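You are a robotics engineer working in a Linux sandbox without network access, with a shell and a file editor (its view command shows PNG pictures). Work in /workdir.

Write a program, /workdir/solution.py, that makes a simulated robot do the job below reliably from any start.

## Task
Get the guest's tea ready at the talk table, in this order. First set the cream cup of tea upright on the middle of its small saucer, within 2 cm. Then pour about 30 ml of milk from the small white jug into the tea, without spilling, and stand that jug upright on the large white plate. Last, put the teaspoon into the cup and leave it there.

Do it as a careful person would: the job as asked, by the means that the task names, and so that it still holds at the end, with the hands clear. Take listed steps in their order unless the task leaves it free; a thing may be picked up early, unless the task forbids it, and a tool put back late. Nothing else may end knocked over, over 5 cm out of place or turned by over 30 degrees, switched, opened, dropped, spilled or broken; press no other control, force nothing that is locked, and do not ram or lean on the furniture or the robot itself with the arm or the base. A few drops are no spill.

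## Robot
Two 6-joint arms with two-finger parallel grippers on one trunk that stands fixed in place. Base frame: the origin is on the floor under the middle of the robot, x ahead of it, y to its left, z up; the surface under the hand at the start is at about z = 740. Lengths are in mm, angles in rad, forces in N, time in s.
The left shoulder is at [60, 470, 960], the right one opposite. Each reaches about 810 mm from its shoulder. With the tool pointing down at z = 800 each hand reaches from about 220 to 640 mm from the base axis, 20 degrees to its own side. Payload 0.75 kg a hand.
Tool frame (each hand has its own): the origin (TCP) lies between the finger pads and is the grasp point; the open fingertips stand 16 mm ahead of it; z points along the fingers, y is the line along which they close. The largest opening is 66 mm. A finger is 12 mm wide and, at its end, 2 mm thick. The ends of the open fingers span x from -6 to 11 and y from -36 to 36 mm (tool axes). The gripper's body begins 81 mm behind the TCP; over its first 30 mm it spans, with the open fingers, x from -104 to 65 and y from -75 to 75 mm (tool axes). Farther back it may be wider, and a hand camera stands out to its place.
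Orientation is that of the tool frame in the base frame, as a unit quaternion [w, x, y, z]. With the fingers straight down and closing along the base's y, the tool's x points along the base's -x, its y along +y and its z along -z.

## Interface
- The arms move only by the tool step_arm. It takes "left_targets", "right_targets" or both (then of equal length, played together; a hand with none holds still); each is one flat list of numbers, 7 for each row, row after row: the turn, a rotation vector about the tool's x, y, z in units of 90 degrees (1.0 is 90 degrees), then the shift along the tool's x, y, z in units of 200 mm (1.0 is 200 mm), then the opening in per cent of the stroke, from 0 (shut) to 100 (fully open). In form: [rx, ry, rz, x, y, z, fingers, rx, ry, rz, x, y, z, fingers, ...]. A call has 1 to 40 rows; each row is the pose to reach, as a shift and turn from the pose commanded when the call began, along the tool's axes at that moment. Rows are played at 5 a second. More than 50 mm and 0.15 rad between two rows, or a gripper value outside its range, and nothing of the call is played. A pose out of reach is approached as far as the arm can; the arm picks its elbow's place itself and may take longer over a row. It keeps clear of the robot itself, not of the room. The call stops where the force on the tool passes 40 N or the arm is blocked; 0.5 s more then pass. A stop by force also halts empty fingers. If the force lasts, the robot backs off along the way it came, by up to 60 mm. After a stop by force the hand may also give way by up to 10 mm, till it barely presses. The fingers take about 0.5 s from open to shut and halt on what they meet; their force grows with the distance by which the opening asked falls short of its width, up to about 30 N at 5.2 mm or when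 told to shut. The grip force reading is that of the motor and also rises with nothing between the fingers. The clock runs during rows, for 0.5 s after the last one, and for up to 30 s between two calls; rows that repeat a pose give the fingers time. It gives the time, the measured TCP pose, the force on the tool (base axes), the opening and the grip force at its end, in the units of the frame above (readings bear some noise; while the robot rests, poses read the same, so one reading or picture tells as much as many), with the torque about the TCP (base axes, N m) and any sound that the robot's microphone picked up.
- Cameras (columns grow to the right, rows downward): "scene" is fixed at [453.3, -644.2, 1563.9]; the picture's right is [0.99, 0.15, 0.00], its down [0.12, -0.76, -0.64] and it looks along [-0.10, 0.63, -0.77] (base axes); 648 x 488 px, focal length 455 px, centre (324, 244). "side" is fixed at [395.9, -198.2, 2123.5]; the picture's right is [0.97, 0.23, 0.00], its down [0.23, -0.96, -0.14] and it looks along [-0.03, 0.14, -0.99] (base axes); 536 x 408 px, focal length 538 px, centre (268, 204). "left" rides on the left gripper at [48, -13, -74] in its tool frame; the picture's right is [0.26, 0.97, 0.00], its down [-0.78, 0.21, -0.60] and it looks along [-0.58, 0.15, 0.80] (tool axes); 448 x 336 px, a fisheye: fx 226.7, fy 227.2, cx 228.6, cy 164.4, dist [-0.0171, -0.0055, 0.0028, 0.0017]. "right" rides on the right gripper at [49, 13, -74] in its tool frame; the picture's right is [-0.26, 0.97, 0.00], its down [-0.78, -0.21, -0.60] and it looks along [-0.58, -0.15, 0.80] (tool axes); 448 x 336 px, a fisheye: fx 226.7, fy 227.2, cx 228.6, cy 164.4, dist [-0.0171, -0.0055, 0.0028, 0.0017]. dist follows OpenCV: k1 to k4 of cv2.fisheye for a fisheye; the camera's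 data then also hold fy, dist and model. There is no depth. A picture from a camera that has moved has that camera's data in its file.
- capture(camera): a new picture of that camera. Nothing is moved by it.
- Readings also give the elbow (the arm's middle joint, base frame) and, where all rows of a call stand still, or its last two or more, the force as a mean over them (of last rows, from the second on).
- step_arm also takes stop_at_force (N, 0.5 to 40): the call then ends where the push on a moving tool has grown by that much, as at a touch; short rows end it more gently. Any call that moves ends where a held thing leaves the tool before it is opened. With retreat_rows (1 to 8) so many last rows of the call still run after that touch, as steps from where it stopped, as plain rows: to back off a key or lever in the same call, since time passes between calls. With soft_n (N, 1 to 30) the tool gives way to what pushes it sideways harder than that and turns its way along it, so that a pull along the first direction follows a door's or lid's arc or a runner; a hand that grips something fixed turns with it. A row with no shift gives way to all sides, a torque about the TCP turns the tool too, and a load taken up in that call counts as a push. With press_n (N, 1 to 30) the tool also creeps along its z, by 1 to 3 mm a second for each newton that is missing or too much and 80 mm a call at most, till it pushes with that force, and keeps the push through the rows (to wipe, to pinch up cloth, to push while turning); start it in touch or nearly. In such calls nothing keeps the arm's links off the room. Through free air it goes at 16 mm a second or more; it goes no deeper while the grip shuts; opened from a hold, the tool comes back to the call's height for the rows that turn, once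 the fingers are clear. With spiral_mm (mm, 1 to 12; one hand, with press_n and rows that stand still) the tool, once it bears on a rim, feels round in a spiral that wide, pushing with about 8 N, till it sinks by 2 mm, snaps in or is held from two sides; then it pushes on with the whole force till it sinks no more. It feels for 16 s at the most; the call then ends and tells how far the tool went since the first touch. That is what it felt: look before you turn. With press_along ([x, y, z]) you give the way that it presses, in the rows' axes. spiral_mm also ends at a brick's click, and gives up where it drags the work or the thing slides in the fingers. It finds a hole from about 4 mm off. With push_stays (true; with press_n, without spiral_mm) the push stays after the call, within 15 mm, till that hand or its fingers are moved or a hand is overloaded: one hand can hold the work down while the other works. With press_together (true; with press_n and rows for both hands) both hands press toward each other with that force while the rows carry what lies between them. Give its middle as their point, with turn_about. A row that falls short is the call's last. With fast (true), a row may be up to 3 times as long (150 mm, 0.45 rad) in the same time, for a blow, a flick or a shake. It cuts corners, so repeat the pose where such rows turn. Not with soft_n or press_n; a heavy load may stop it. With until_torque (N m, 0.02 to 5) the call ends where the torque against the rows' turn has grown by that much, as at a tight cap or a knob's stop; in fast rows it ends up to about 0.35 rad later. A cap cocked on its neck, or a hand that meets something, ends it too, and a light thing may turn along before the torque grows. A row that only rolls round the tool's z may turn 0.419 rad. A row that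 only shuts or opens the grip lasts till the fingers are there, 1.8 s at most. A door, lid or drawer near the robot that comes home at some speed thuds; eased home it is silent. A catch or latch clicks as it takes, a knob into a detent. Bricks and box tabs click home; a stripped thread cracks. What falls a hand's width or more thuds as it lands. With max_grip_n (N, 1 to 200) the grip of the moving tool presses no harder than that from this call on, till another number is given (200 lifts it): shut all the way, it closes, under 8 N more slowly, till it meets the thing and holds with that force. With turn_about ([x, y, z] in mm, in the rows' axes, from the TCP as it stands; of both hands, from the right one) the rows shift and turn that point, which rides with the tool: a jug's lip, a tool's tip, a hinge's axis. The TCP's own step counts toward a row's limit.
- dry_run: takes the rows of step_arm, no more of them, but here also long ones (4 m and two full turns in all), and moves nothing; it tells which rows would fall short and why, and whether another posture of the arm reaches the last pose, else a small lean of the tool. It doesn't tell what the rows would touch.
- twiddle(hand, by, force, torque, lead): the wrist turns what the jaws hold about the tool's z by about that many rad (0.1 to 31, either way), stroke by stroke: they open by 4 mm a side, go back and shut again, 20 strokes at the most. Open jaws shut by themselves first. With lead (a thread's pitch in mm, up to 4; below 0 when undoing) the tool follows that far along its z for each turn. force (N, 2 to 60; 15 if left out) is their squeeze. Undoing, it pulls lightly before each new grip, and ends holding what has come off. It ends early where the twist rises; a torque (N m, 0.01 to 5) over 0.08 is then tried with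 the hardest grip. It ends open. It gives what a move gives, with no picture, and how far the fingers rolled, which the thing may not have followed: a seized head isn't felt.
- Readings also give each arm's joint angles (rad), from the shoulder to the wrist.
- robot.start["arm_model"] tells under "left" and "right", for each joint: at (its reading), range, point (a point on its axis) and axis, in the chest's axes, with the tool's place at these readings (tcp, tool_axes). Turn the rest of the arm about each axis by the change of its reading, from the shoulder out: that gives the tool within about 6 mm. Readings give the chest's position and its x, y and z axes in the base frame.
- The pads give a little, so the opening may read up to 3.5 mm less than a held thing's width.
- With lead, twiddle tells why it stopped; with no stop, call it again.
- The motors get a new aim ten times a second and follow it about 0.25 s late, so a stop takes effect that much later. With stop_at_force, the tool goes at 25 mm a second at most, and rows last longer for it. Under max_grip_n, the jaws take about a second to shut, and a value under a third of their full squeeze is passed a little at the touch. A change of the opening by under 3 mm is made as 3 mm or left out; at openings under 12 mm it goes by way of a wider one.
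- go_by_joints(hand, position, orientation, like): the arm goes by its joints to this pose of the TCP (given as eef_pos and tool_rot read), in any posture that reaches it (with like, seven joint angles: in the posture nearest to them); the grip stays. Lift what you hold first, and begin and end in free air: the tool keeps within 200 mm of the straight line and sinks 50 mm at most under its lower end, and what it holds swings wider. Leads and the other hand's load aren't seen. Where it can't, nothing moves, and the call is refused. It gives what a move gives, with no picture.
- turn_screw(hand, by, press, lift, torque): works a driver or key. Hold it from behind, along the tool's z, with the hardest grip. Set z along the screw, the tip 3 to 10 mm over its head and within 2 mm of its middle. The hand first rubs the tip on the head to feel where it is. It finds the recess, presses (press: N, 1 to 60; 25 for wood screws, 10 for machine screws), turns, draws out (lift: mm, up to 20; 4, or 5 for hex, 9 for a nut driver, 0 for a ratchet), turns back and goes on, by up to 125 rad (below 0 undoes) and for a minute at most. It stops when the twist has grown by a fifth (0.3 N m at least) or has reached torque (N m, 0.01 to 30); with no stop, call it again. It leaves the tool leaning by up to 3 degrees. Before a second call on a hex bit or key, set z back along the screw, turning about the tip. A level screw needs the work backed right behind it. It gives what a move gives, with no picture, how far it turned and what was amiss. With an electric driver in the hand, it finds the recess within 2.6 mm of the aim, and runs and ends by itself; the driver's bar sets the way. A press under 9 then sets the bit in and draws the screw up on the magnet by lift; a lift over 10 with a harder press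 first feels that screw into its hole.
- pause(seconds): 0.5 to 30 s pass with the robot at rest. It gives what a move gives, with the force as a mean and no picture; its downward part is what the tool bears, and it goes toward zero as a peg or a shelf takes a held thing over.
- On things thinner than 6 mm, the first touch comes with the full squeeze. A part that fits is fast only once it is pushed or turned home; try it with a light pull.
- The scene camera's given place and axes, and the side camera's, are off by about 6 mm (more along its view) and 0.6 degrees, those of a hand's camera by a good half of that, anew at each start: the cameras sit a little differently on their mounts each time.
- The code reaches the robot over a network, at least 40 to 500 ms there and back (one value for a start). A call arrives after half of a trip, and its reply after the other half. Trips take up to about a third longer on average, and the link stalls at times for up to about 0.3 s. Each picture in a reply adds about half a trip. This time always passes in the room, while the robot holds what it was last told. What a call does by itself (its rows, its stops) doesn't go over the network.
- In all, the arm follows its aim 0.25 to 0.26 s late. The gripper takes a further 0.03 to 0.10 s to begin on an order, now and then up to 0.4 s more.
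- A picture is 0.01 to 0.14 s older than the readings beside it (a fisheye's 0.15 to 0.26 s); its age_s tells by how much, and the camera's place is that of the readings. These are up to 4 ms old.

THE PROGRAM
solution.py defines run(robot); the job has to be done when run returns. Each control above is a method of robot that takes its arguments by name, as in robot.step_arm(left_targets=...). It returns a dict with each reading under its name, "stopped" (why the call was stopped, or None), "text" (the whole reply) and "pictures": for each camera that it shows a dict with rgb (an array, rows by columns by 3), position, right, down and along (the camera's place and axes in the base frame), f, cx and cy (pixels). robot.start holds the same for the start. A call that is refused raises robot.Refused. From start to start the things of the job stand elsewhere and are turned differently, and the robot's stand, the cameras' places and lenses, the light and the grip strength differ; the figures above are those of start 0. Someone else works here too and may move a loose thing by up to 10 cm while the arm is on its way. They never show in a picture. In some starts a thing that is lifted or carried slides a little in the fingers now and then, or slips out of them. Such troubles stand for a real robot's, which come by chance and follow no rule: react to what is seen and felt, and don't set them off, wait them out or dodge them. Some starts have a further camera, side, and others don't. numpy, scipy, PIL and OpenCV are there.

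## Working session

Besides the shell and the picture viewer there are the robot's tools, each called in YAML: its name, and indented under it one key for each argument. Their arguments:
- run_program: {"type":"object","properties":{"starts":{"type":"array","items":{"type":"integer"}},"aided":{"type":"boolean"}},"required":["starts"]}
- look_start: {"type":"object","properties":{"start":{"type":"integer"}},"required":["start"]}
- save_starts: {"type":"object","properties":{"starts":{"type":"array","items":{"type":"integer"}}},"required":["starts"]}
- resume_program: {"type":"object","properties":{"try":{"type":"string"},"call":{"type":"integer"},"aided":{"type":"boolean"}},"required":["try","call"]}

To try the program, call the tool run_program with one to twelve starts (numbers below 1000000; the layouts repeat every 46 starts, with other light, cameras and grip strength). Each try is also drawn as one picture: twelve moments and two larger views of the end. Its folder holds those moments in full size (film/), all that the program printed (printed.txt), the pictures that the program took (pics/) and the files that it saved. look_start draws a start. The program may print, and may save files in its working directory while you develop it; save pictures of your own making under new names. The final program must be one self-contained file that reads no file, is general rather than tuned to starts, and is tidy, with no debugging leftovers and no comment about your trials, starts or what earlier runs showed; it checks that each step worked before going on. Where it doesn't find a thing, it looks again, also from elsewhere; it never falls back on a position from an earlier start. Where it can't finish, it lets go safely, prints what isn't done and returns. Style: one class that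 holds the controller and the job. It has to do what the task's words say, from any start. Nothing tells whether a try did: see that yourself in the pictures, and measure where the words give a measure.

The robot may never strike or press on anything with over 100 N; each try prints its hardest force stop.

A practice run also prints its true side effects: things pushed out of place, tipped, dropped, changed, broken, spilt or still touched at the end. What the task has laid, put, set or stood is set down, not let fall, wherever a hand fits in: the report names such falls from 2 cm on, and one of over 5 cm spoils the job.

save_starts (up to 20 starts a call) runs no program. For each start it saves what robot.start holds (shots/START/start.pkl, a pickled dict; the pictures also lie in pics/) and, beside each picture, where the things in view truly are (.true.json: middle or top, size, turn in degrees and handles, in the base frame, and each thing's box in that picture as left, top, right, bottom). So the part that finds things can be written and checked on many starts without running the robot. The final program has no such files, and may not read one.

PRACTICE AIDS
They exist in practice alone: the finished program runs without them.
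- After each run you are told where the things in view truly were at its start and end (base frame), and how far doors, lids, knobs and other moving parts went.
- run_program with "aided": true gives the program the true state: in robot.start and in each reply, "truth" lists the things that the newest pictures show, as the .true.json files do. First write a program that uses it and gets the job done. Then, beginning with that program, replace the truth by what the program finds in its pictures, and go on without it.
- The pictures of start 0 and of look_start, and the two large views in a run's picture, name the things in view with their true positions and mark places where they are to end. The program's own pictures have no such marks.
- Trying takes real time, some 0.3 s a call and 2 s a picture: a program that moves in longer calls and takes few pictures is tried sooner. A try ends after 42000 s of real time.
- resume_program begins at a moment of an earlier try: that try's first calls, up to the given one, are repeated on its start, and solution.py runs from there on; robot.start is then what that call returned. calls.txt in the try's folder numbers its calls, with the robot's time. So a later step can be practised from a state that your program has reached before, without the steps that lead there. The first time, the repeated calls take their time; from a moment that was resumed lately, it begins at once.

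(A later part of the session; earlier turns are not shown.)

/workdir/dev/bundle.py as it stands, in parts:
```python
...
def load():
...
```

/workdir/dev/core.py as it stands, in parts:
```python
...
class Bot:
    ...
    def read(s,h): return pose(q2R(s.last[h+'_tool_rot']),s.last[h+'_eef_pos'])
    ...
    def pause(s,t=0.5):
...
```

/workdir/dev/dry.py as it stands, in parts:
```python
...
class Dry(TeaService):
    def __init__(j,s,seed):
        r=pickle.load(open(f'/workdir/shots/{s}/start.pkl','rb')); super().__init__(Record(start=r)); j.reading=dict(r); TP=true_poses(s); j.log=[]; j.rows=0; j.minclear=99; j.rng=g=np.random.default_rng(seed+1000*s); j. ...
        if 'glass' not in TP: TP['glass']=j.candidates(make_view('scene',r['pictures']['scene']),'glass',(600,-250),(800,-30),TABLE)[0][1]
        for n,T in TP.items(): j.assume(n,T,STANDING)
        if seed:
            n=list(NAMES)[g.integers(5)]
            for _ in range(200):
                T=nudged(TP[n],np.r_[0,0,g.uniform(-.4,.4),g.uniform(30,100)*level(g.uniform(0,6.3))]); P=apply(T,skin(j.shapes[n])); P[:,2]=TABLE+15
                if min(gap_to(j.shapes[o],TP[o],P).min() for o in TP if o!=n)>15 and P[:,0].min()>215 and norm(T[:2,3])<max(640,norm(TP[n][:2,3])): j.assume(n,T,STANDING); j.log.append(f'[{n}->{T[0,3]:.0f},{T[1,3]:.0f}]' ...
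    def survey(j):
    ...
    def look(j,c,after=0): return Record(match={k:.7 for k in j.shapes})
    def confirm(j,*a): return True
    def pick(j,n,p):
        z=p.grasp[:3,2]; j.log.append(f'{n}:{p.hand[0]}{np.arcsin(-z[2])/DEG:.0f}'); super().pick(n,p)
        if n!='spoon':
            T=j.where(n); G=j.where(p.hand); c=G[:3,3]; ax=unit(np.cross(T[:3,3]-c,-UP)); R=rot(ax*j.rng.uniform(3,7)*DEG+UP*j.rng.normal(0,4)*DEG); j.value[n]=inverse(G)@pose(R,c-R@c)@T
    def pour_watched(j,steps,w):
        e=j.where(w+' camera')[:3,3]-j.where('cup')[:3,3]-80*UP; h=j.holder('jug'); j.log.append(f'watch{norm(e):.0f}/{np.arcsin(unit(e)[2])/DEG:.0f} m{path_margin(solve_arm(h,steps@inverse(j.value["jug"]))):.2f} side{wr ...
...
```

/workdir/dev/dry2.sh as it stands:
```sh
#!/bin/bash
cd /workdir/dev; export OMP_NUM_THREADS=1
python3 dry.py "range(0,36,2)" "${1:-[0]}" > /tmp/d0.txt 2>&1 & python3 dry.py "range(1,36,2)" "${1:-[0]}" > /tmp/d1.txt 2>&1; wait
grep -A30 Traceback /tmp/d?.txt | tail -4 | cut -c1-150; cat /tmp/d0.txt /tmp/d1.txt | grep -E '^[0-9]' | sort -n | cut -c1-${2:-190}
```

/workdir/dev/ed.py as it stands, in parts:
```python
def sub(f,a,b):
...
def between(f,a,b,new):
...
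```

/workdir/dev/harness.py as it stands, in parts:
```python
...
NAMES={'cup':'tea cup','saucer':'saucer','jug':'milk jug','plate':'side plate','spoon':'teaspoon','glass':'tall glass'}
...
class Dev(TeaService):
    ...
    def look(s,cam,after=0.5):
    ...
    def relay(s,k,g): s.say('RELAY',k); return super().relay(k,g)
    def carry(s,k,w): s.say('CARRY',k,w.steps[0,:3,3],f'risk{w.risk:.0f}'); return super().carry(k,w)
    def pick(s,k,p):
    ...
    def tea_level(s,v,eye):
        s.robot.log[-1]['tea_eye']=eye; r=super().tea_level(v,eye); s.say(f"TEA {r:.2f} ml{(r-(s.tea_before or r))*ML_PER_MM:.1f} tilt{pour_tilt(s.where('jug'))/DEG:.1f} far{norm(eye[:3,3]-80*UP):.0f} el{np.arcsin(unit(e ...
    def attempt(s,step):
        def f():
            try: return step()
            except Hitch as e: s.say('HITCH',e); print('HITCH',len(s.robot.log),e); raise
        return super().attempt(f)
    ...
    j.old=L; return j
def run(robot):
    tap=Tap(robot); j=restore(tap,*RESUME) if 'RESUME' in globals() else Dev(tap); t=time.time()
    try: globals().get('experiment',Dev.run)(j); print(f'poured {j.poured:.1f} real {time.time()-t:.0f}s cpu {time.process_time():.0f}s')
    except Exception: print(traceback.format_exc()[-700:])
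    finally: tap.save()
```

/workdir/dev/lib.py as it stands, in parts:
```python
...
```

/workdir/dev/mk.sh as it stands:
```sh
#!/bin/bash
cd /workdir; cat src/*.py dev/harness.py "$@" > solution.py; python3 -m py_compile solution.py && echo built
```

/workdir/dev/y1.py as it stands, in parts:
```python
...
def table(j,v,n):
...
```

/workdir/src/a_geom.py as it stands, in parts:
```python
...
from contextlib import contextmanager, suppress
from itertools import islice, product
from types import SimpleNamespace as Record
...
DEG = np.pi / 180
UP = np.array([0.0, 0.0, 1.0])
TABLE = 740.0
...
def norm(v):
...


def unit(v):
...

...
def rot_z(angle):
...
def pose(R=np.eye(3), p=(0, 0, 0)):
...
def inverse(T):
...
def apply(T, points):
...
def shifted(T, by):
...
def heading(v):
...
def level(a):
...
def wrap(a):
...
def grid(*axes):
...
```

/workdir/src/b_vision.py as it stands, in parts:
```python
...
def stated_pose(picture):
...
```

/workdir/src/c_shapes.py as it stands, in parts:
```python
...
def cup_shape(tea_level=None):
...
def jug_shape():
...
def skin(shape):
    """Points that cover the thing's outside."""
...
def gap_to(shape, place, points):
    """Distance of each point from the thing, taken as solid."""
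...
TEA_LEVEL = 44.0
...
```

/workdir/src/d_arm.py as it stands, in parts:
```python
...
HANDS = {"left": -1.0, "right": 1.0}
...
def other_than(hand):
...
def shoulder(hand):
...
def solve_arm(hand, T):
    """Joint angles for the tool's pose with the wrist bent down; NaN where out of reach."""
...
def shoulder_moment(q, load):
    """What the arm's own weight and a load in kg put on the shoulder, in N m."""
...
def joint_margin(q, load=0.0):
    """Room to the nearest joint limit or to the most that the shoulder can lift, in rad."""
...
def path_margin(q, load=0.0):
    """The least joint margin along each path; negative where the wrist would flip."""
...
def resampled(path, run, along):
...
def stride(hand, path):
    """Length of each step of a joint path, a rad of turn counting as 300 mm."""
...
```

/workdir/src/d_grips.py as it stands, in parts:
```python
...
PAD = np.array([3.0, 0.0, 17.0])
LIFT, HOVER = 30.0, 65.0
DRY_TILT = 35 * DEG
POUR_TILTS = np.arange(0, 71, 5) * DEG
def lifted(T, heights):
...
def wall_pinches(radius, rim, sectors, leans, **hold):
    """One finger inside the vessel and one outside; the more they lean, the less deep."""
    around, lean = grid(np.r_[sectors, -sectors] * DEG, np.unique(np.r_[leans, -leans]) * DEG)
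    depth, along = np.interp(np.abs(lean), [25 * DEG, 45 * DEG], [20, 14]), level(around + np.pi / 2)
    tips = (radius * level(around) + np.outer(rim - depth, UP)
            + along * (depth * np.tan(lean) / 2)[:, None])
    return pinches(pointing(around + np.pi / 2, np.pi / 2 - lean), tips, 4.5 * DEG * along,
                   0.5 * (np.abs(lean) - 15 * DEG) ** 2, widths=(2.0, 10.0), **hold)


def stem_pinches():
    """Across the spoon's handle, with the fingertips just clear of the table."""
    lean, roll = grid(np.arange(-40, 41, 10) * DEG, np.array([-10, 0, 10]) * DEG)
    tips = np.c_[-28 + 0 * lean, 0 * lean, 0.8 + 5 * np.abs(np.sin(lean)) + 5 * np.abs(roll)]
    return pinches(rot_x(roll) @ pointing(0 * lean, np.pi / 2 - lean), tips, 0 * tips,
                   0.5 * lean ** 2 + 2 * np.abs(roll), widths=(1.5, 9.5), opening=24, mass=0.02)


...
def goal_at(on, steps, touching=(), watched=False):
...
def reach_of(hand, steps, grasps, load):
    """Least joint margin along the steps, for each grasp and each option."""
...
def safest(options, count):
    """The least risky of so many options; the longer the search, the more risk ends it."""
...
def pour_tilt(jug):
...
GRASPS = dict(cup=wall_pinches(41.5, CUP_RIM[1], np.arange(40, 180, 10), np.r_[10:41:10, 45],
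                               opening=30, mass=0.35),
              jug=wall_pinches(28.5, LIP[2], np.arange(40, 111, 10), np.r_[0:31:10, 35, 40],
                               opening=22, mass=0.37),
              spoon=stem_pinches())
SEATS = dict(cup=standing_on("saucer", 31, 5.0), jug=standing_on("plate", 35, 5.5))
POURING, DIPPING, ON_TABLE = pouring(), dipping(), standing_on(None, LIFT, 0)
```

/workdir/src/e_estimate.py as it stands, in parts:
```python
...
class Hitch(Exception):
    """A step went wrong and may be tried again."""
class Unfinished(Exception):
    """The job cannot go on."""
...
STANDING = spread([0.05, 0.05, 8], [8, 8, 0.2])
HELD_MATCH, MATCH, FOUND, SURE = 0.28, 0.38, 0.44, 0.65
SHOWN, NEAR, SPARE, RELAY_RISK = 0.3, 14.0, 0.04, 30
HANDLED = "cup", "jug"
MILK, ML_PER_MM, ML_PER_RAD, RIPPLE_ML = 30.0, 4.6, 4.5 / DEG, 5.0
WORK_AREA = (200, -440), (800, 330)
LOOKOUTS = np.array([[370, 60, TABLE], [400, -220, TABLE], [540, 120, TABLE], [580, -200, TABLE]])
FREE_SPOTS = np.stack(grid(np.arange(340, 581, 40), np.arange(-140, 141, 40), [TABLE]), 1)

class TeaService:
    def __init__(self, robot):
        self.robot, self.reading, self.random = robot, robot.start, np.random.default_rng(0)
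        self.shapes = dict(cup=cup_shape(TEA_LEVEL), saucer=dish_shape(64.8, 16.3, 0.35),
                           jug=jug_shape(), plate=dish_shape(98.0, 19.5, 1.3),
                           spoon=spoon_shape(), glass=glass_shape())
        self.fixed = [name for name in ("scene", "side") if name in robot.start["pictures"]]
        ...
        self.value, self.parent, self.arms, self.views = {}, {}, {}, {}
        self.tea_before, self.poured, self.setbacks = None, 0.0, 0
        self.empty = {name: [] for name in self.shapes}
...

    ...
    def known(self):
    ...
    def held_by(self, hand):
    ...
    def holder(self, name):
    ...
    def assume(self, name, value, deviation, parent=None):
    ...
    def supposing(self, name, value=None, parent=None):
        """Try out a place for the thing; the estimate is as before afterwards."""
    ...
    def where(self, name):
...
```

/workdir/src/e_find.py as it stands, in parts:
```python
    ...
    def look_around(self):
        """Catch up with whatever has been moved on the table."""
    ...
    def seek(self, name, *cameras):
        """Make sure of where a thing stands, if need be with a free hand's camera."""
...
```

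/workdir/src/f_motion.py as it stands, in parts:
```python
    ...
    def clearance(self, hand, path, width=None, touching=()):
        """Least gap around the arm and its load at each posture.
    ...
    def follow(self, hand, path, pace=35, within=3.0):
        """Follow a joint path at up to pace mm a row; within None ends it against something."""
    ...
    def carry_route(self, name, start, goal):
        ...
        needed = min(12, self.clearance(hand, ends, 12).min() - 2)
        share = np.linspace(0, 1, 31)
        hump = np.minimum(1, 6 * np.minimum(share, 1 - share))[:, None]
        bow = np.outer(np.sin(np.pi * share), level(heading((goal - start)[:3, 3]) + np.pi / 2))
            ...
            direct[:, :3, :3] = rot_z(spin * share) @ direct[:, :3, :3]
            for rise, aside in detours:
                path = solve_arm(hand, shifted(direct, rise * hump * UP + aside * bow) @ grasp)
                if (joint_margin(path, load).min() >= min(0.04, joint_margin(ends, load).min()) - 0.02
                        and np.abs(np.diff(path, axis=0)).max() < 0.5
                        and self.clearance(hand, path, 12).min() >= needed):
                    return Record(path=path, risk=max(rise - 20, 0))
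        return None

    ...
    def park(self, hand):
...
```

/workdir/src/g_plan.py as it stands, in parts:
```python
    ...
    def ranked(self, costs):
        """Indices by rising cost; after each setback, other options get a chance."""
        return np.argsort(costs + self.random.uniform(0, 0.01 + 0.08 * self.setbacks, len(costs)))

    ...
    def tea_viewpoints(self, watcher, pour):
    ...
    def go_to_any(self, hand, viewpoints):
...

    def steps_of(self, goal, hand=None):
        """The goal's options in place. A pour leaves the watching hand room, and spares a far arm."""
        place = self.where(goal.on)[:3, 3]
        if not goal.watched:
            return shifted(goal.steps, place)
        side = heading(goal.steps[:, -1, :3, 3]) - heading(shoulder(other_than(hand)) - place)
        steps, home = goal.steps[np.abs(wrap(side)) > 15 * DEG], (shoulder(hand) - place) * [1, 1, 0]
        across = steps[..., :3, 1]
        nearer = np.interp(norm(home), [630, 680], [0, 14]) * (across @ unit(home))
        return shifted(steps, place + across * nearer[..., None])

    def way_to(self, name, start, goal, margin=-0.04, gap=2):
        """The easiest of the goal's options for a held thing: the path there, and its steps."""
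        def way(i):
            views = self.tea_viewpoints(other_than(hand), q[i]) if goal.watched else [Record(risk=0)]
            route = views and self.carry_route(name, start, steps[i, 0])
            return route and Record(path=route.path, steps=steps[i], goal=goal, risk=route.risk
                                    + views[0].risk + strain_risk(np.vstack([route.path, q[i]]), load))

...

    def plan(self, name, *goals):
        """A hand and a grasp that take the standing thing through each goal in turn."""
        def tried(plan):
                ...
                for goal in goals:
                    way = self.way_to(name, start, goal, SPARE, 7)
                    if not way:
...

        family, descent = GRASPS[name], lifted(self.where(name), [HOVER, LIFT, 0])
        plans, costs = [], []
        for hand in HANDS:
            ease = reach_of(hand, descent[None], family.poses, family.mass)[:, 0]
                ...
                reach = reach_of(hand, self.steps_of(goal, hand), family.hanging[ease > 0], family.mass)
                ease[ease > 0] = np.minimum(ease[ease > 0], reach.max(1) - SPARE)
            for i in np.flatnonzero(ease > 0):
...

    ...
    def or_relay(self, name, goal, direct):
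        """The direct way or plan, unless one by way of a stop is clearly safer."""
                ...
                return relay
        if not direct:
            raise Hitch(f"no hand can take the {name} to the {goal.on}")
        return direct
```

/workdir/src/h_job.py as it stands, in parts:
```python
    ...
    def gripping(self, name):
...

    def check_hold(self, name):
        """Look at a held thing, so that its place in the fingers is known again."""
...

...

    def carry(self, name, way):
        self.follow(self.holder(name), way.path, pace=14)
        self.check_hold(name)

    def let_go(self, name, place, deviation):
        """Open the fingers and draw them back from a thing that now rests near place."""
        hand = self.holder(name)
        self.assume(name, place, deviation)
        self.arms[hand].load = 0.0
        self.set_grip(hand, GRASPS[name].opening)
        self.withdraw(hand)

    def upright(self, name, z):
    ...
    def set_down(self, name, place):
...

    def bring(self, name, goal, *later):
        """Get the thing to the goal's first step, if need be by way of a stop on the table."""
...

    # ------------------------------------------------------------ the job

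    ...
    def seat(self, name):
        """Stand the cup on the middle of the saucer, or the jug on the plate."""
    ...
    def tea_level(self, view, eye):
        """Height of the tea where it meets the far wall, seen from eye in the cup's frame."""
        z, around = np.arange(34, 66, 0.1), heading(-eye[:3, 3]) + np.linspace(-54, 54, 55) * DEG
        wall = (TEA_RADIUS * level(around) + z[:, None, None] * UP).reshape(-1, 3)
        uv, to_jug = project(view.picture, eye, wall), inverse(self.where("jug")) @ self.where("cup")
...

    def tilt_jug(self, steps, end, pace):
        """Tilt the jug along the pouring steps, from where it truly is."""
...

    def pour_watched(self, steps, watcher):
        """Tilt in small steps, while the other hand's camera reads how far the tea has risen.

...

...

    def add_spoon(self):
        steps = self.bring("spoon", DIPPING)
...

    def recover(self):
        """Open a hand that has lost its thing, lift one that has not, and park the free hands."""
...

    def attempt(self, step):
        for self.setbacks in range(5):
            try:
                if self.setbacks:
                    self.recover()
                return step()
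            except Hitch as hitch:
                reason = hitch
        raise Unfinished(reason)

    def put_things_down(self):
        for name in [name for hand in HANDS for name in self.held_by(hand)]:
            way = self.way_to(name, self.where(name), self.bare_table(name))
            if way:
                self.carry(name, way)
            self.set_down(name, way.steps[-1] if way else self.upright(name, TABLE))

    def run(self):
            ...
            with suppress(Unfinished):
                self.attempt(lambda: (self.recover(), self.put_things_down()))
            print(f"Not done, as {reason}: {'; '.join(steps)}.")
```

View /workdir/dev/v.png

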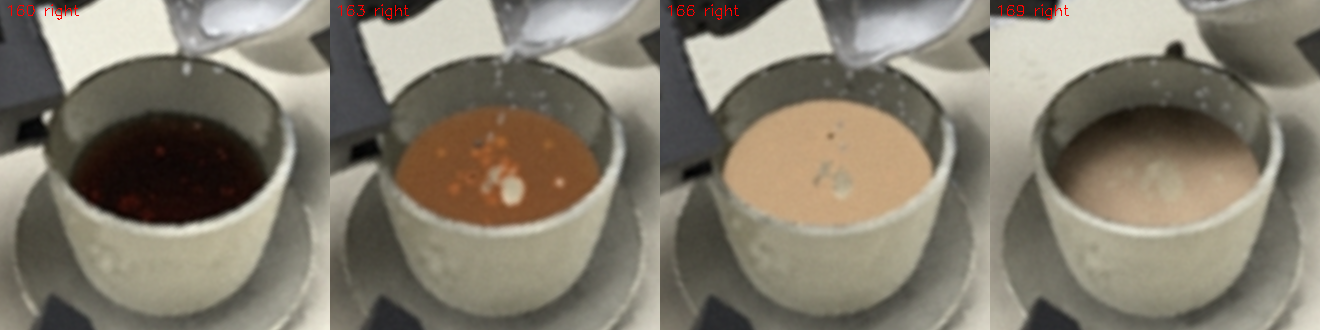

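```bash
cd /workdir/dev; export OMP_NUM_THREADS=1; cat > h2.py <<'E'
from dry import *
np.set_printoptions(precision=2,suppress=True,linewidth=200)
def from_log(run,call,s):
    L=pickle.load(open(f'/workdir/runs/{run}/log.pkl','rb')); j=Dry(s,0); j.survey(); b=[e['belief'] for e in L[:call+1] if 'belief' in e][-1]
    for n in NAMES: j.assume(n,b[0][n],STANDING)
    return j
def diagnose(j,h,top=13.2):
    F=GRASPS['jug']; steps=j.steps_of(POURING,h); q=solve_arm(h,steps@F.hanging[:,None,None]); print({n:j.where(n)[:2,3].round() for n in j.known()},'R',norm((j.where('cup')[:3,3]-shoulder(h))[:2]).round())
    m=np.nan_to_num(shoulder_moment(q,.37),nan=99).max(-1); seen=set(); descent=lifted(j.where('jug'),[HOVER,LIFT,0]); e0=reach_of(h,descent[None],F.poses,F.mass)[:,0]
    for k in np.argsort(m.ravel()):
        g,o=np.unravel_index(k,m.shape)
        if m[g,o]>top or len(seen)>24: break
        z=F.poses[g][:3,2]; sec=round(heading(apply(F.poses[g],PAD))/DEG); hd=round(wrap(heading(steps[o,-1,:3,0])-heading(j.where('cup')[:3,3]-shoulder(h)))/DEG)
        key=(sec,round(z[2],1),hd,F.poses[g][2,0]>0)
        if key in seen or path_margin(q[g,o])<-.05: continue
        with j.supposing('jug',inverse(F.hanging[g]),h): c=j.clearance(h,q[g,o],12); w=c.min()>0 and j.tea_viewpoints(other_than(h),q[g,o])
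        if c.min()<0: continue
        seen.add(key)
        print(f"M{m[g,o]:.2f} at{shoulder_moment(q[g,o],.37).argmax()*5} sector{sec} pitch{np.arcsin(-z[2])/DEG:.0f} cam{'up' if F.poses[g][2,0]>0 else 'dn'} handle{hd} clear{c.min():.0f} jm{path_margin(q[g,o]):.2f} pick{e0[g]:.2f}",'watch',w and round(w[0].risk))
if __name__=='__main__':
    j=from_log('019_start7',87,7); diagnose(j,'right')
E
python h2.py
```

```text
{'cup': array([617., -54.]), 'saucer': array([612., -60.]), 'jug': array([ 619., -244.]), 'plate': array([ 386., -260.]), 'spoon': array([336., -23.]), 'glass': array([ 746., -138.])} R 695.0
M12.42 at35 sector27 pitch50 camup handle68 clear2 jm-0.02 pick-9.00 watch 10
M12.46 at35 sector37 pitch50 camup handle68 clear2 jm0.01 pick-9.00 watch 7
M12.48 at35 sector27 pitch50 camdn handle68 clear2 jm0.05 pick-9.00 watch 9
M12.51 at35 sector37 pitch50 camdn handle68 clear2 jm0.01 pick-9.00 watch 7
M12.52 at70 sector27 pitch50 camup handle83 clear5 jm-0.01 pick-9.00 watch 4
M12.54 at35 sector28 pitch55 camup handle68 clear2 jm0.05 pick-9.00 watch 10
M12.57 at35 sector38 pitch55 camup handle68 clear2 jm0.02 pick-9.00 watch 7
M12.58 at70 sector27 pitch50 camdn handle83 clear5 jm-0.02 pick-9.00 watch 4
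M12.61 at35 sector28 pitch55 camdn handle68 clear2 jm0.09 pick-9.00 watch 9
M12.62 at35 sector47 pitch50 camup handle53 clear1 jm-0.01 pick-9.00 watch 10
M12.63 at35 sector38 pitch55 camdn handle68 clear2 jm0.02 pick-9.00 watch 7
M12.63 at70 sector28 pitch55 camup handle83 clear5 jm-0.03 pick-9.00 watch 4
M12.64 at35 sector37 pitch50 camdn handle53 clear1 jm-0.04 pick-9.00 watch 15
M12.65 at35 sector47 pitch50 camdn handle53 clear3 jm0.00 pick-9.00 watch 8
M12.69 at70 sector28 pitch55 camdn handle83 clear5 jm-0.03 pick-9.00 watch 4
M12.69 at35 sector29 pitch60 camup handle68 clear2 jm-0.04 pick-9.00 watch 9
M12.69 at35 sector39 pitch60 camup handle68 clear2 jm0.03 pick-9.00 watch 7
M12.69 at35 sector48 pitch55 camup handle53 clear3 jm0.02 pick-9.00 watch 8
M12.74 at35 sector48 pitch55 camdn handle53 clear3 jm0.03 pick-9.00 watch 6
M12.75 at70 sector29 pitch60 camup handle83 clear5 jm-0.05 pick-9.00 watch 4
M12.75 at35 sector38 pitch55 camdn handle53 clear3 jm-0.03 pick-9.00 watch 11
M12.75 at35 sector49 pitch60 camup handle68 clear2 jm-0.05 pick-9.00 watch 3
M12.76 at35 sector39 pitch60 camdn handle68 clear2 jm0.03 pick-9.00 watch 5
M12.77 at35 sector29 pitch60 camdn handle68 clear2 jm0.09 pick-9.00 watch 7
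M12.79 at35 sector58 pitch55 camdn handle53 clear2 jm-0.04 pick-9.00 watch 1
```

```bash
cd /workdir/dev; export OMP_NUM_THREADS=1; cat > h3.py <<'E'
from h2 import *
S=POURING.steps; sk=skin(jug_shape()); cup=cup_shape()
for o,name in ((0,'straight'),(24,'swing45'),(72,'swing90')):
    P=apply(S[o],sk); print(name,'base z',S[o][:,2,3].round(),'low',P[...,2].min(-1).round())
    print('  body  ',gap_to(cup,pose(rot_z(np.pi)),P).min(-1).round())
    print('  handle',np.min([gap_to(cup,pose(rot_z(a*DEG)),P).min(-1) for a in range(-100,101,10)],0).round())
E
python h3.py
```

```text
straight base z [22. 27. 32. 38. 43. 50. 55. 59. 63. 67. 71. 75. 79. 84. 90.] low [22. 25. 28. 31. 34. 38. 41. 43. 46. 48. 50. 53. 56. 60. 64.]
  body   [44. 39. 33. 28. 22. 17. 13. 11. 10. 11. 12. 11. 11. 12. 13.]
  handle [14. 11.  6.  2. -1. -2. -4. -3. -4. -4. -3. -0.  1.  2.  4.]
swing45 base z [22. 27. 32. 38. 43. 50. 55. 59. 63. 67. 71. 75. 79. 84. 90.] low [22. 25. 28. 31. 34. 38. 41. 43. 46. 48. 50. 53. 56. 60. 64.]
  body   [44. 39. 34. 28. 24. 18. 15. 11. 10. 11. 12. 11. 11. 12. 13.]
  handle [15. 11.  7.  4.  2.  0. -4. -3. -4. -4. -3. -0.  1.  2.  4.]
swing90 base z [22. 27. 32. 38. 43. 50. 55. 59. 63. 67. 71. 75. 79. 84. 90.] low [22. 25. 28. 31. 34. 38. 41. 43. 46. 48. 50. 53. 56. 60. 64.]
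  body   [45. 40. 36. 30. 23. 19. 14. 11. 10. 11. 12. 11. 11. 12. 13.]
  handle [16. 13.  9.  5.  1. -0. -2. -3. -4. -4. -3. -0.  1.  2.  4.]
```

```bash
cd /workdir; export OMP_NUM_THREADS=1; rm -rf old/src_019; cp -r src old/src_019; cat dev/ed.py; cat > /tmp/e.py <<'E'
import sys; sys.path.insert(0,'dev')
from ed import *
sub('a_geom','from itertools import islice, product','from itertools import islice, pairwise, product')
sub('d_grips','[25 * DEG, 45 * DEG], [20, 14]','[20 * DEG, 45 * DEG], [23, 14]')
sub('d_grips','** 2, widths=(2.0, 10.0), **hold)','** 2, widths=(2.0, 10.0), brink=rim - 9, **hold)')
sub('d_grips','widths=(1.5, 9.5), opening=24, mass=0.02)','widths=(1.5, 9.5), brink=np.inf,\n                   opening=24, mass=0.02)')
sub('e_estimate','MILK, ML_PER_MM, ML_PER_RAD, RIPPLE_ML = 30.0, 4.6, 4.5 / DEG, 5.0','MILK, ML_PER_MM, ML_PER_RAD = 30.0, 4.7, 6.5 / DEG')
sub('e_estimate','SHOWN, NEAR, SPARE, RELAY_RISK = 0.3, 14.0, 0.04, 30','SHOWN, NEAR, RELAY_RISK = 0.3, 14.0, 30')
sub('e_estimate','FREE_SPOTS = ','CLEAR_AREA = (335, -310), (690, 210)\nFREE_SPOTS = ')
sub('e_estimate','self.tea_before, self.poured, self.setbacks = None, 0.0, 0','self.tea_before, self.poured, self.deepest = None, 0.0, DRY_TILT + 4 * DEG\n        self.setbacks = self.dead_ends = 0')
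# planning
between('g_plan','    def steps_of(','    def way_to(','''    def steps_of(self, goal, hand=None):
        """The goal's options in place.

        A pour leaves the watching hand room, spares a far arm and clears the cup's handle.
        """
        target = self.where(goal.on)
        place = target[:3, 3]
        if not goal.watched:
            return shifted(goal.steps, place)
        side = heading(goal.steps[:, -1, :3, 3]) - heading(shoulder(other_than(hand)) - place)
        steps, home = goal.steps[np.abs(wrap(side)) > 15 * DEG], (shoulder(hand) - place) * [1, 1, 0]
        across = steps[..., :3, 1]
        nearer = np.interp(norm(home), [630, 680], [0, 14]) * (across @ unit(home))
        off_handle = np.abs(wrap(heading(steps[..., :3, 3]) - heading(target[:3, 0])))
        higher = np.interp(off_handle, [22 * DEG, 42 * DEG], [12, 0])
        return lifted(shifted(steps, place + across * nearer[..., None]), higher)

''')
sub('g_plan','''                    way = self.way_to(name, start, goal, SPARE, 7)''','''                    way = self.way_to(name, start, goal, spare, 7 - self.dead_ends)''')
sub('g_plan','''        plans, costs = [], []
''','''        plans, costs, spare = [], [], 0.04 - 0.02 * self.dead_ends
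''')
sub('g_plan','reach.max(1) - SPARE)','reach.max(1) - spare)')
sub('g_plan','''        if not direct:
            raise Hitch(f"no hand''','''        if not direct:
            self.dead_ends = min(self.dead_ends + 1, 3)
            raise Hitch(f"no hand''')
sub('g_plan','0.01 + 0.08 * self.setbacks','0.01 + 0.06 * self.setbacks')
sub('f_motion','''            for rise, aside in detours:
                path = solve_arm(hand, shifted(direct, rise * hump * UP + aside * bow) @ grasp)
                if (joint_margin(path, load).min() >= min(0.04, joint_margin(ends, load).min()) - 0.02
''','''            for rise, aside in detours:
                places = shifted(direct, rise * hump * UP + aside * bow)
                path = solve_arm(hand, places @ grasp)
                if (places[:, 0, 3].min() > min(CLEAR_AREA[0][0], start[0, 3], goal[0, 3]) - 5
                        and joint_margin(path, load).min() >= easy
''')
sub('f_motion','''        share = np.linspace(0, 1, 31)
''','''        easy, share = min(0.04, joint_margin(ends, load).min()) - 0.02, np.linspace(0, 1, 31)
''')
# job
sub('h_job','''    def check_hold(self, name):''','''    def firm(self, name):
        """Whether the fingertips still reach well down a held vessel's wall."""
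        return apply(inverse(self.value[name]), PAD)[2] < GRASPS[name].brink

    def check_hold(self, name):''')
between('h_job','    def carry(','    def let_go(','''    def carry(self, name, way):
        """Follow the way leg by leg; False where the thing shifts in the fingers before the last."""
        hand, grip = self.holder(name), self.value[name]
        run = np.r_[0, np.cumsum(stride(hand, way.path) + 1e-6)]
        for leg in pairwise(np.linspace(0, run[-1], int(run[-1] / 190) + 2)):
            if leg[0] and (not self.firm(name) or norm((self.value[name] - grip)[:3, 3]) > 10):
                return False
            self.follow(hand, resampled(way.path, run, np.linspace(*leg, 16)), pace=14, within=12)
            self.check_hold(name)
        return True

''')
between('h_job','    def bring(','    # ------------------------------------------------------------ the job','''    def put_aside(self, name):
        """Stand a held thing on the nearest free patch of the table."""
        here, below = self.where(name), self.upright(name, TABLE)
        for far, azimuth in zip(*grid([0, 20, 40, 65, 90, 120, 160, 210], np.arange(12) * 30 * DEG)):
            place = shifted(below, far * level(azimuth))
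            if np.all(np.clip(place[:2, 3], *CLEAR_AREA) == place[:2, 3]) or far == 0 and here[2, 3] < 755:
                steps = lifted(place, [np.clip(here[2, 3] - TABLE, 8, LIFT), 0])
                way = self.way_to(name, here, goal_at(None, steps[None], ON_TABLE.touching))
                if way:
                    if far:
                        self.follow(self.holder(name), way.path, pace=10, within=12)
                    return self.set_down(name, place)
        raise Hitch(f"there is no room to put the {name} down")

    def bring(self, name, goal, *later):
        """Get the thing to the goal's first step, if need be by way of stops on the table."""
        self.seek(goal.on)
        for _ in range(16):
            if self.holder(name) and not self.firm(name):
                self.put_aside(name)
            if not self.holder(name):
                self.seek(goal.on)
                self.seek(name)
                plans = [self.plan(name, goal, *later), later and self.plan(name, goal)]
                self.pick(name, self.or_relay(name, goal, safest(plans, 2)))
                continue
            self.look_around()
            aim = self.where(goal.on)[:3, 3]
            way = self.or_relay(name, goal, self.way_to(name, self.where(name), goal))
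            if not self.carry(name, way):
                continue
            if way.goal is not goal:
                self.set_down(name, way.steps[-1])
                continue
            self.seek(goal.on, self.holder(name))
            shift = self.where(goal.on)[:3, 3] - aim
            if norm(shift) < NEAR:
                return shifted(way.steps, shift)
        raise Hitch(f"the {name} did not get to the {goal.on}")

''')
sub('h_job','''        z, around = np.arange(34, 66, 0.1), heading(-eye[:3, 3]) + np.linspace(-54, 54, 55) * DEG
''','''        z = np.arange((self.tea_before or TEA_LEVEL - 2) - 3.5, 62, 0.1)
        around = heading(-eye[:3, 3]) + np.linspace(-54, 54, 55) * DEG
''')
between('h_job','    def pour_watched(','    def add_spoon(','''    def check_jug(self):
        self.check_hold("jug")
        if not self.firm("jug"):
            raise Hitch("the jug slid in the fingers")

    def pour_watched(self, steps, watcher):
        """Pour in doses; after each, the other hand's camera reads the level of the tea at rest."""
        def measure():
            view = self.look(watcher, after=1.5)
            if view.match.get("cup", 0) < HELD_MATCH:
                raise Hitch("the cup is not to be seen")
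            drift = inverse(stated_pose(first.picture)) @ stated_pose(view.picture)
            height = self.tea_level(view, seen_from @ drift)
            self.tea_before = self.tea_before or height
            self.poured = (height - self.tea_before) * ML_PER_MM

        first = self.look(watcher, after=1.5)
        seen_from = inverse(self.where("cup")) @ self.where(f"{watcher} camera")
        self.shapes["cup"] = cup_shape()
        self.deepest -= 2 * DEG
        measure()
        while self.poured < MILK - 3 and self.deepest < POUR_TILTS[-1]:
            self.deepest += np.clip((MILK - self.poured) / ML_PER_RAD, 0.4 * DEG, 4.5 * DEG)
            self.tilt_jug(steps, self.deepest, 7)
            self.robot.pause(seconds=2)
            self.tilt_jug(steps, self.deepest - 7 * DEG, 7)
            self.check_jug()
            measure()

    def pour_milk(self):
        steps = self.bring("jug", POURING, SEATS["jug"])
        hand, watcher = self.holder("jug"), other_than(self.holder("jug"))
        self.check_jug()
        try:
            self.tilt_jug(steps, DRY_TILT, 12)
            self.check_jug()
            pour = np.nan_to_num(solve_arm(hand, steps @ inverse(self.value["jug"])))
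            if not self.go_to_any(watcher, self.tea_viewpoints(watcher, pour)):
                raise Hitch("no camera can watch the tea")
            self.pour_watched(steps, watcher)
        finally:
            if self.gripping("jug"):
                if pour_tilt(self.where("jug")) > DRY_TILT + 4 * DEG:
                    self.tilt_jug(steps, DRY_TILT, 12)
                self.park(watcher)
                self.tilt_jug(steps, 0, 14)
        self.check_hold("jug")
        if self.poured < MILK - 6:
            raise Unfinished(f"only {self.poured:.0f} ml of milk went into the tea")

''')
between('h_job','    def attempt(','    def run(','''    def attempt(self, step):
        self.dead_ends = 0
        for self.setbacks in range(7):
            try:
                if self.setbacks:
                    self.recover()
                return step()
            except Hitch as hitch:
                reason = hitch
        raise Unfinished(reason)

    def let_go_safely(self):
        self.recover()
        for name in [name for hand in HANDS for name in self.held_by(hand)]:
            self.put_aside(name)

''')
sub('h_job','self.attempt(lambda: (self.recover(), self.put_things_down()))','self.attempt(self.let_go_safely)')
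E
python /tmp/e.py && dev/mk.sh && grep -n "SPARE" src/* dev/*.py | head
```

```text
def sub(f,a,b):
    f='/workdir/src/'+f.removesuffix('.py')+'.py'; s=open(f).read(); assert s.count(a)==1,(f,a,s.count(a)); open(f,'w').write(s.replace(a,b))
def between(f,a,b,new):
    f='/workdir/src/'+f.removesuffix('.py')+'.py'; s=open(f).read(); assert s.count(a)==1,(f,a,s.count(a)); i=s.index(a); j=s.index(b,i+1) if b else len(s); open(f,'w').write(s[:i]+new+s[j:])
built
```

```bash
cd /workdir; export OMP_NUM_THREADS=1; cat > /tmp/e.py <<'E'
import sys; sys.path.insert(0,'dev')
from ed import *
between('h_job','    def put_aside(','    def bring(','''    def put_aside(self, name):
        """Stand a held thing on the table right below, or else on the nearest free patch."""
        here, below = self.where(name), self.upright(name, TABLE)
        far, azimuth = grid([20, 40, 65, 90, 120, 160, 210], np.arange(12) * 30 * DEG)
        around = shifted(below, far[:, None] * level(azimuth))
        clear = (np.clip(around[:, :2, 3], *CLEAR_AREA) == around[:, :2, 3]).all(1)
        for place in [below, *around[clear]]:
            steps = lifted(place, [np.clip(here[2, 3] - TABLE, 8, LIFT), 0])
            way = self.way_to(name, here, goal_at(None, steps[None], ON_TABLE.touching))
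            if way:
                if place is not below:
                    self.follow(self.holder(name), way.path, pace=10, within=12)
                return self.set_down(name, place)
        raise Hitch(f"there is no room to put the {name} down")

''')
s=open('dev/dry.py').read()
s=s.replace("        if seed:\n","        j.slides=2*(seed>=100)\n        if seed%100:\n")
s=s.replace("    def confirm(j,*a): return True\n","""    def confirm(j,*a): return True
    def check_hold(j,n):
        if j.slides and n!='spoon' and j.rng.random()<.15 and j.where(n)[2,3]>TABLE+20:
            j.slides-=1; T=j.where(n); d=j.rng.uniform(6,15); j.value[n]=inverse(j.where(j.holder(n)))@T@pose(p=[0,0,-d]); j.log.append(f'slide{d:.0f}')
    def put_aside(j,n): p=j.where(n)[:2,3]; super().put_aside(n); j.log.append(f'aside{norm(j.where(n)[:2,3]-p):.0f}')
""")
open('dev/dry.py','w').write(s)
E
python /tmp/e.py && dev/mk.sh && cd dev && python - <<'E'
from h2 import *
j=from_log('019_start7',87,7)
j.attempt(j.pour_milk); j.attempt(lambda:j.seat('jug')); print(j.log, j.mom)
E
time ./dry2.sh "[0]" 170
```

```text
built
['jug:r60', 'jug:r50', 'watch300/21 m0.02 side-55'] 12.421059970010353
Still running in the background as job /tmp/bash_jobs.1000/cd95dd6948a9 (pid 6472).
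```

```bash
cat /tmp/bash_jobs.1000/cd95dd6948a9/stdout | tail -37; cat /tmp/bash_jobs.1000/cd95dd6948a9/stderr
```

```text
['jug:r60', 'jug:r50', 'watch300/21 m0.02 side-55'] 12.421059970010353
0 0 cup:l60 jug:r70 watch250/30 m0.24 side-55 spoon:r90 top42 q1.15 M11.7 n55 256s cpu11 
1 0 cup:l60 jug:r55 watch250/36 m0.09 side50 spoon:r90 top53 q0.87 M12.1 n82 333s cpu22 
2 0 cup:l70 jug:r80 watch250/25 m0.10 side55 spoon:l90 top50 q0.82 M12.2 n86 302s cpu17 
3 0 cup:l50 jug:r70 watch205/43 m0.22 side-105 spoon:r80 top42 q0.85 M12.1 n62 262s cpu15 
4 0 cup:l60 cup:r50 jug:r80 jug:r60 watch205/43 m0.15 side-130 spoon:l90 top49 q0.76 M12.0 n104 436s cpu23 
5 0 cup:l80 cup:r50 jug:r60 watch250/25 m0.14 side-55 spoon:r90 top42 q0.80 M12.2 n77 336s cpu22 
6 0 cup:r50 jug:r80 watch250/25 m0.21 side-50 spoon:r90 top42 q1.08 M11.5 n54 255s cpu6 
7 0 cup:l70 cup:r50 jug:r70 jug:r55 watch250/21 m0.05 side-55 spoon:r90 top42 q0.95 M12.4 n80 356s cpu84 
8 0 cup:l50 cup:r50 jug:r60 jug:r70 watch250/30 m0.24 side-55 spoon:r90 top47 q0.70 M12.0 n104 421s cpu25 
9 0 cup:l60 jug:r70 jug:l70 watch205/43 m0.23 side115 jug:r50 spoon:r70 top42 q0.85 M12.1 n97 394s cpu24 
10 0 cup:l50 jug:r80 jug:l55 watch205/36 m0.10 side120 jug:r50 spoon:r90 top36 q0.91 M12.3 n95 381s cpu33 
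11 0 cup:l70 jug:r50 jug:r70 watch250/30 m0.26 side55 spoon:l80 top59 q0.77 M12.5 n95 353s cpu62 
12 0 cup:l60 jug:r55 jug:l70 watch250/36 m0.23 side120 jug:r50 spoon:l90 top42 q0.63 M11.9 n95 392s cpu8 
13 0 cup:l50 jug:r50 watch170/43 m0.05 side-110 spoon:l80 top47 q1.03 M12.3 n58 262s cpu8 
14 0 cup:r50 jug:r70 watch250/36 m0.31 side-150 spoon:r90 top35 q1.03 M11.5 n50 221s cpu5 
15 0 cup:l50 jug:r50 jug:l50 watch205/43 m0.04 side140 jug:r70 spoon:l90 top46 q0.86 M12.3 n104 413s cpu34 
16 0 cup:l50 jug:r60 watch205/30 m0.12 side80 jug:r50 jug:r50 spoon:l80 top52 q0.89 M12.3 n92 356s cpu17 
17 0 cup:l80 cup:r50 jug:r70 watch250/21 m0.09 side-45 spoon:r70 top59 q0.94 M11.7 n78 341s cpu13 
18 0 cup:l60 jug:r60 watch205/43 m0.34 side-100 spoon:r90 top43 q1.10 M11.7 n52 239s cpu4 
19 0 cup:l70 jug:r80 jug:l55 watch250/43 m0.28 side135 jug:r60 spoon:l80 top42 q0.95 M11.7 n81 353s cpu9 
20 0 cup:l60 jug:r60 watch250/25 m0.15 side45 spoon:l90 top48 q0.97 M12.2 n67 271s cpu9 
21 0 cup:l50 jug:r60 watch205/43 m0.28 side-110 spoon:r80 top38 q1.04 M12.1 n52 232s cpu4 
22 0 cup:l50 jug:r60 jug:l55 watch205/43 m0.02 side120 jug:r55 spoon:l90 top48 q0.74 M12.1 n117 444s cpu14 
23 0 cup:l60 jug:r70 watch205/43 m0.28 side-110 spoon:l90 top47 q0.88 M11.2 n58 235s cpu4 
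24 0 cup:l70 jug:r60 jug:l55 watch250/43 m0.39 side170 jug:r55 spoon:l90 top47 q0.74 M11.8 n95 375s cpu9 
25 0 cup:l60 jug:r70 watch205/43 m0.32 side-110 spoon:r80 top38 q1.28 M11.1 n52 234s cpu6 
26 0 cup:l50 jug:r50 watch170/36 m0.05 side-110 spoon:l80 top48 q1.06 M12.3 n56 273s cpu28 
27 0 cup:l60 jug:r80 jug:l60 watch250/43 m0.21 side110 jug:r80 spoon:l90 top42 q0.95 M11.6 n88 355s cpu21 
28 0 cup:l50 jug:r70 watch205/36 m0.21 side-120 spoon:r76 top42 q0.84 M11.9 n65 265s cpu9 
29 0 cup:l50 jug:r70 watch250/43 m0.36 side-135 spoon:r90 top41 q1.02 M11.8 n52 235s cpu5 
30 0 cup:r50 jug:r80 watch205/36 m0.34 side-85 spoon:r90 top47 q1.16 M11.6 n55 239s cpu5 
31 0 cup:l60 jug:r55 jug:l70 watch205/36 m0.25 side95 jug:r55 spoon:r80 top42 q0.82 M12.0 n97 403s cpu12 
32 0 cup:l50 jug:r80 watch250/30 m0.27 side-50 spoon:r80 top42 q0.75 M11.7 n66 281s cpu16 
33 0 cup:l60 jug:r70 watch205/43 m0.31 side-105 spoon:l90 top41 q1.01 M11.5 n53 241s cpu4 
34 0 cup:l50 jug:r55 watch250/36 m0.08 side50 spoon:l80 top61 q0.93 M12.3 n78 323s cpu24 
35 0 cup:l60 jug:r60 watch205/43 m0.15 side-110 spoon:l90 top53 q1.09 M12.0 n52 236s cpu6 

real	5m57.598s
user	10m4.237s
sys	0m14.289s
```

```bash
cd /workdir/dev; export OMP_NUM_THREADS=1; (python dry.py "[0,3,6,12,14,18,21,23]" "[100]" > /tmp/d0.txt 2>&1 & python dry.py "[25,29,30,33,35,19,24]" "[100]" > /tmp/d1.txt 2>&1; wait); cat /tmp/d0.txt /tmp/d1.txt | cut -c1-220
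```

```text
0 100 cup:l60 slide15 jug:r70 watch250/25 m0.25 side45 spoon:r90 top42 q1.15 M11.6 n54 248s cpu11 
3 100 cup:l50 slide11 aside0 cup:l50 jug:r70 watch205/43 m0.23 side-105 spoon:r80 top41 q0.85 M12.1 n72 302s cpu13 
6 100 cup:r50 slide13 aside0 cup:r60 slide14 aside0 cup:r60 jug:r80 watch250/25 m0.22 side-50 spoon:r90 top42 q1.08 M11.7 n72 338s cpu7 
12 100 cup:l60 slide13 aside0 cup:l60 jug:r50 jug:l70 slide8 watch250/43 m0.25 side130 jug:r50 spoon:l90 top42 q0.63 M11.9 n105 427s cpu10 
14 100 cup:r50 jug:r70 slide15 aside0 jug:r80 slide14 watch250/43 m0.38 side-110 spoon:r90 top46 q0.93 M11.5 n57 255s cpu8 
18 100 cup:l60 jug:r60 watch205/43 m0.37 side-125 spoon:r90 top47 q1.10 M11.7 n51 231s cpu4 
21 100 cup:l50 jug:r60 slide15 HITCH(the jug slid in the fingers) aside0 jug:r80 slide14 aside20 jug:r80 watch205/36 m0.31 side-80 spoon:r80 top54 q1.04 M12.0 n71 320s cpu10 
23 100 cup:l60 jug:r70 slide7 watch205/43 m0.26 side-110 spoon:l90 top47 q0.88 M11.3 n58 233s cpu4 
25 100 cup:l60 jug:r70 slide8 slide7 HITCH(the jug slid in the fingers) aside0 jug:r80 watch205/43 m0.35 side-105 spoon:r80 top42 q1.30 M11.0 n64 291s cpu13 
29 100 cup:l50 jug:r70 slide7 watch250/43 m0.35 side-135 spoon:r90 top41 q1.02 M11.9 n52 234s cpu5 
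30 100 cup:r50 slide8 aside0 cup:r50 jug:r80 watch250/43 m0.29 side-100 slide8 spoon:r90 top48 q1.09 M11.6 n61 268s cpu5 
33 100 cup:l60 slide10 jug:r70 slide8 watch205/43 m0.33 side-105 spoon:l90 top41 q1.01 M11.4 n53 239s cpu4 
35 100 cup:l60 slide12 jug:r60 slide11 aside0 jug:r60 watch205/43 m0.13 side-120 spoon:l90 top53 q1.09 M12.1 n61 272s cpu10 
19 100 cup:l70 jug:r80 slide10 jug:l55 watch205/43 m0.27 side130 jug:r60 slide9 spoon:l80 top42 q0.95 M11.7 n82 366s cpu9 
24 100 cup:l70 jug:r60 jug:l55 watch250/36 m0.26 side150 slide10 aside20 jug:l60 slide15 jug:r55 spoon:l90 top44 q0.74 M11.8 n112 411s cpu10 
```

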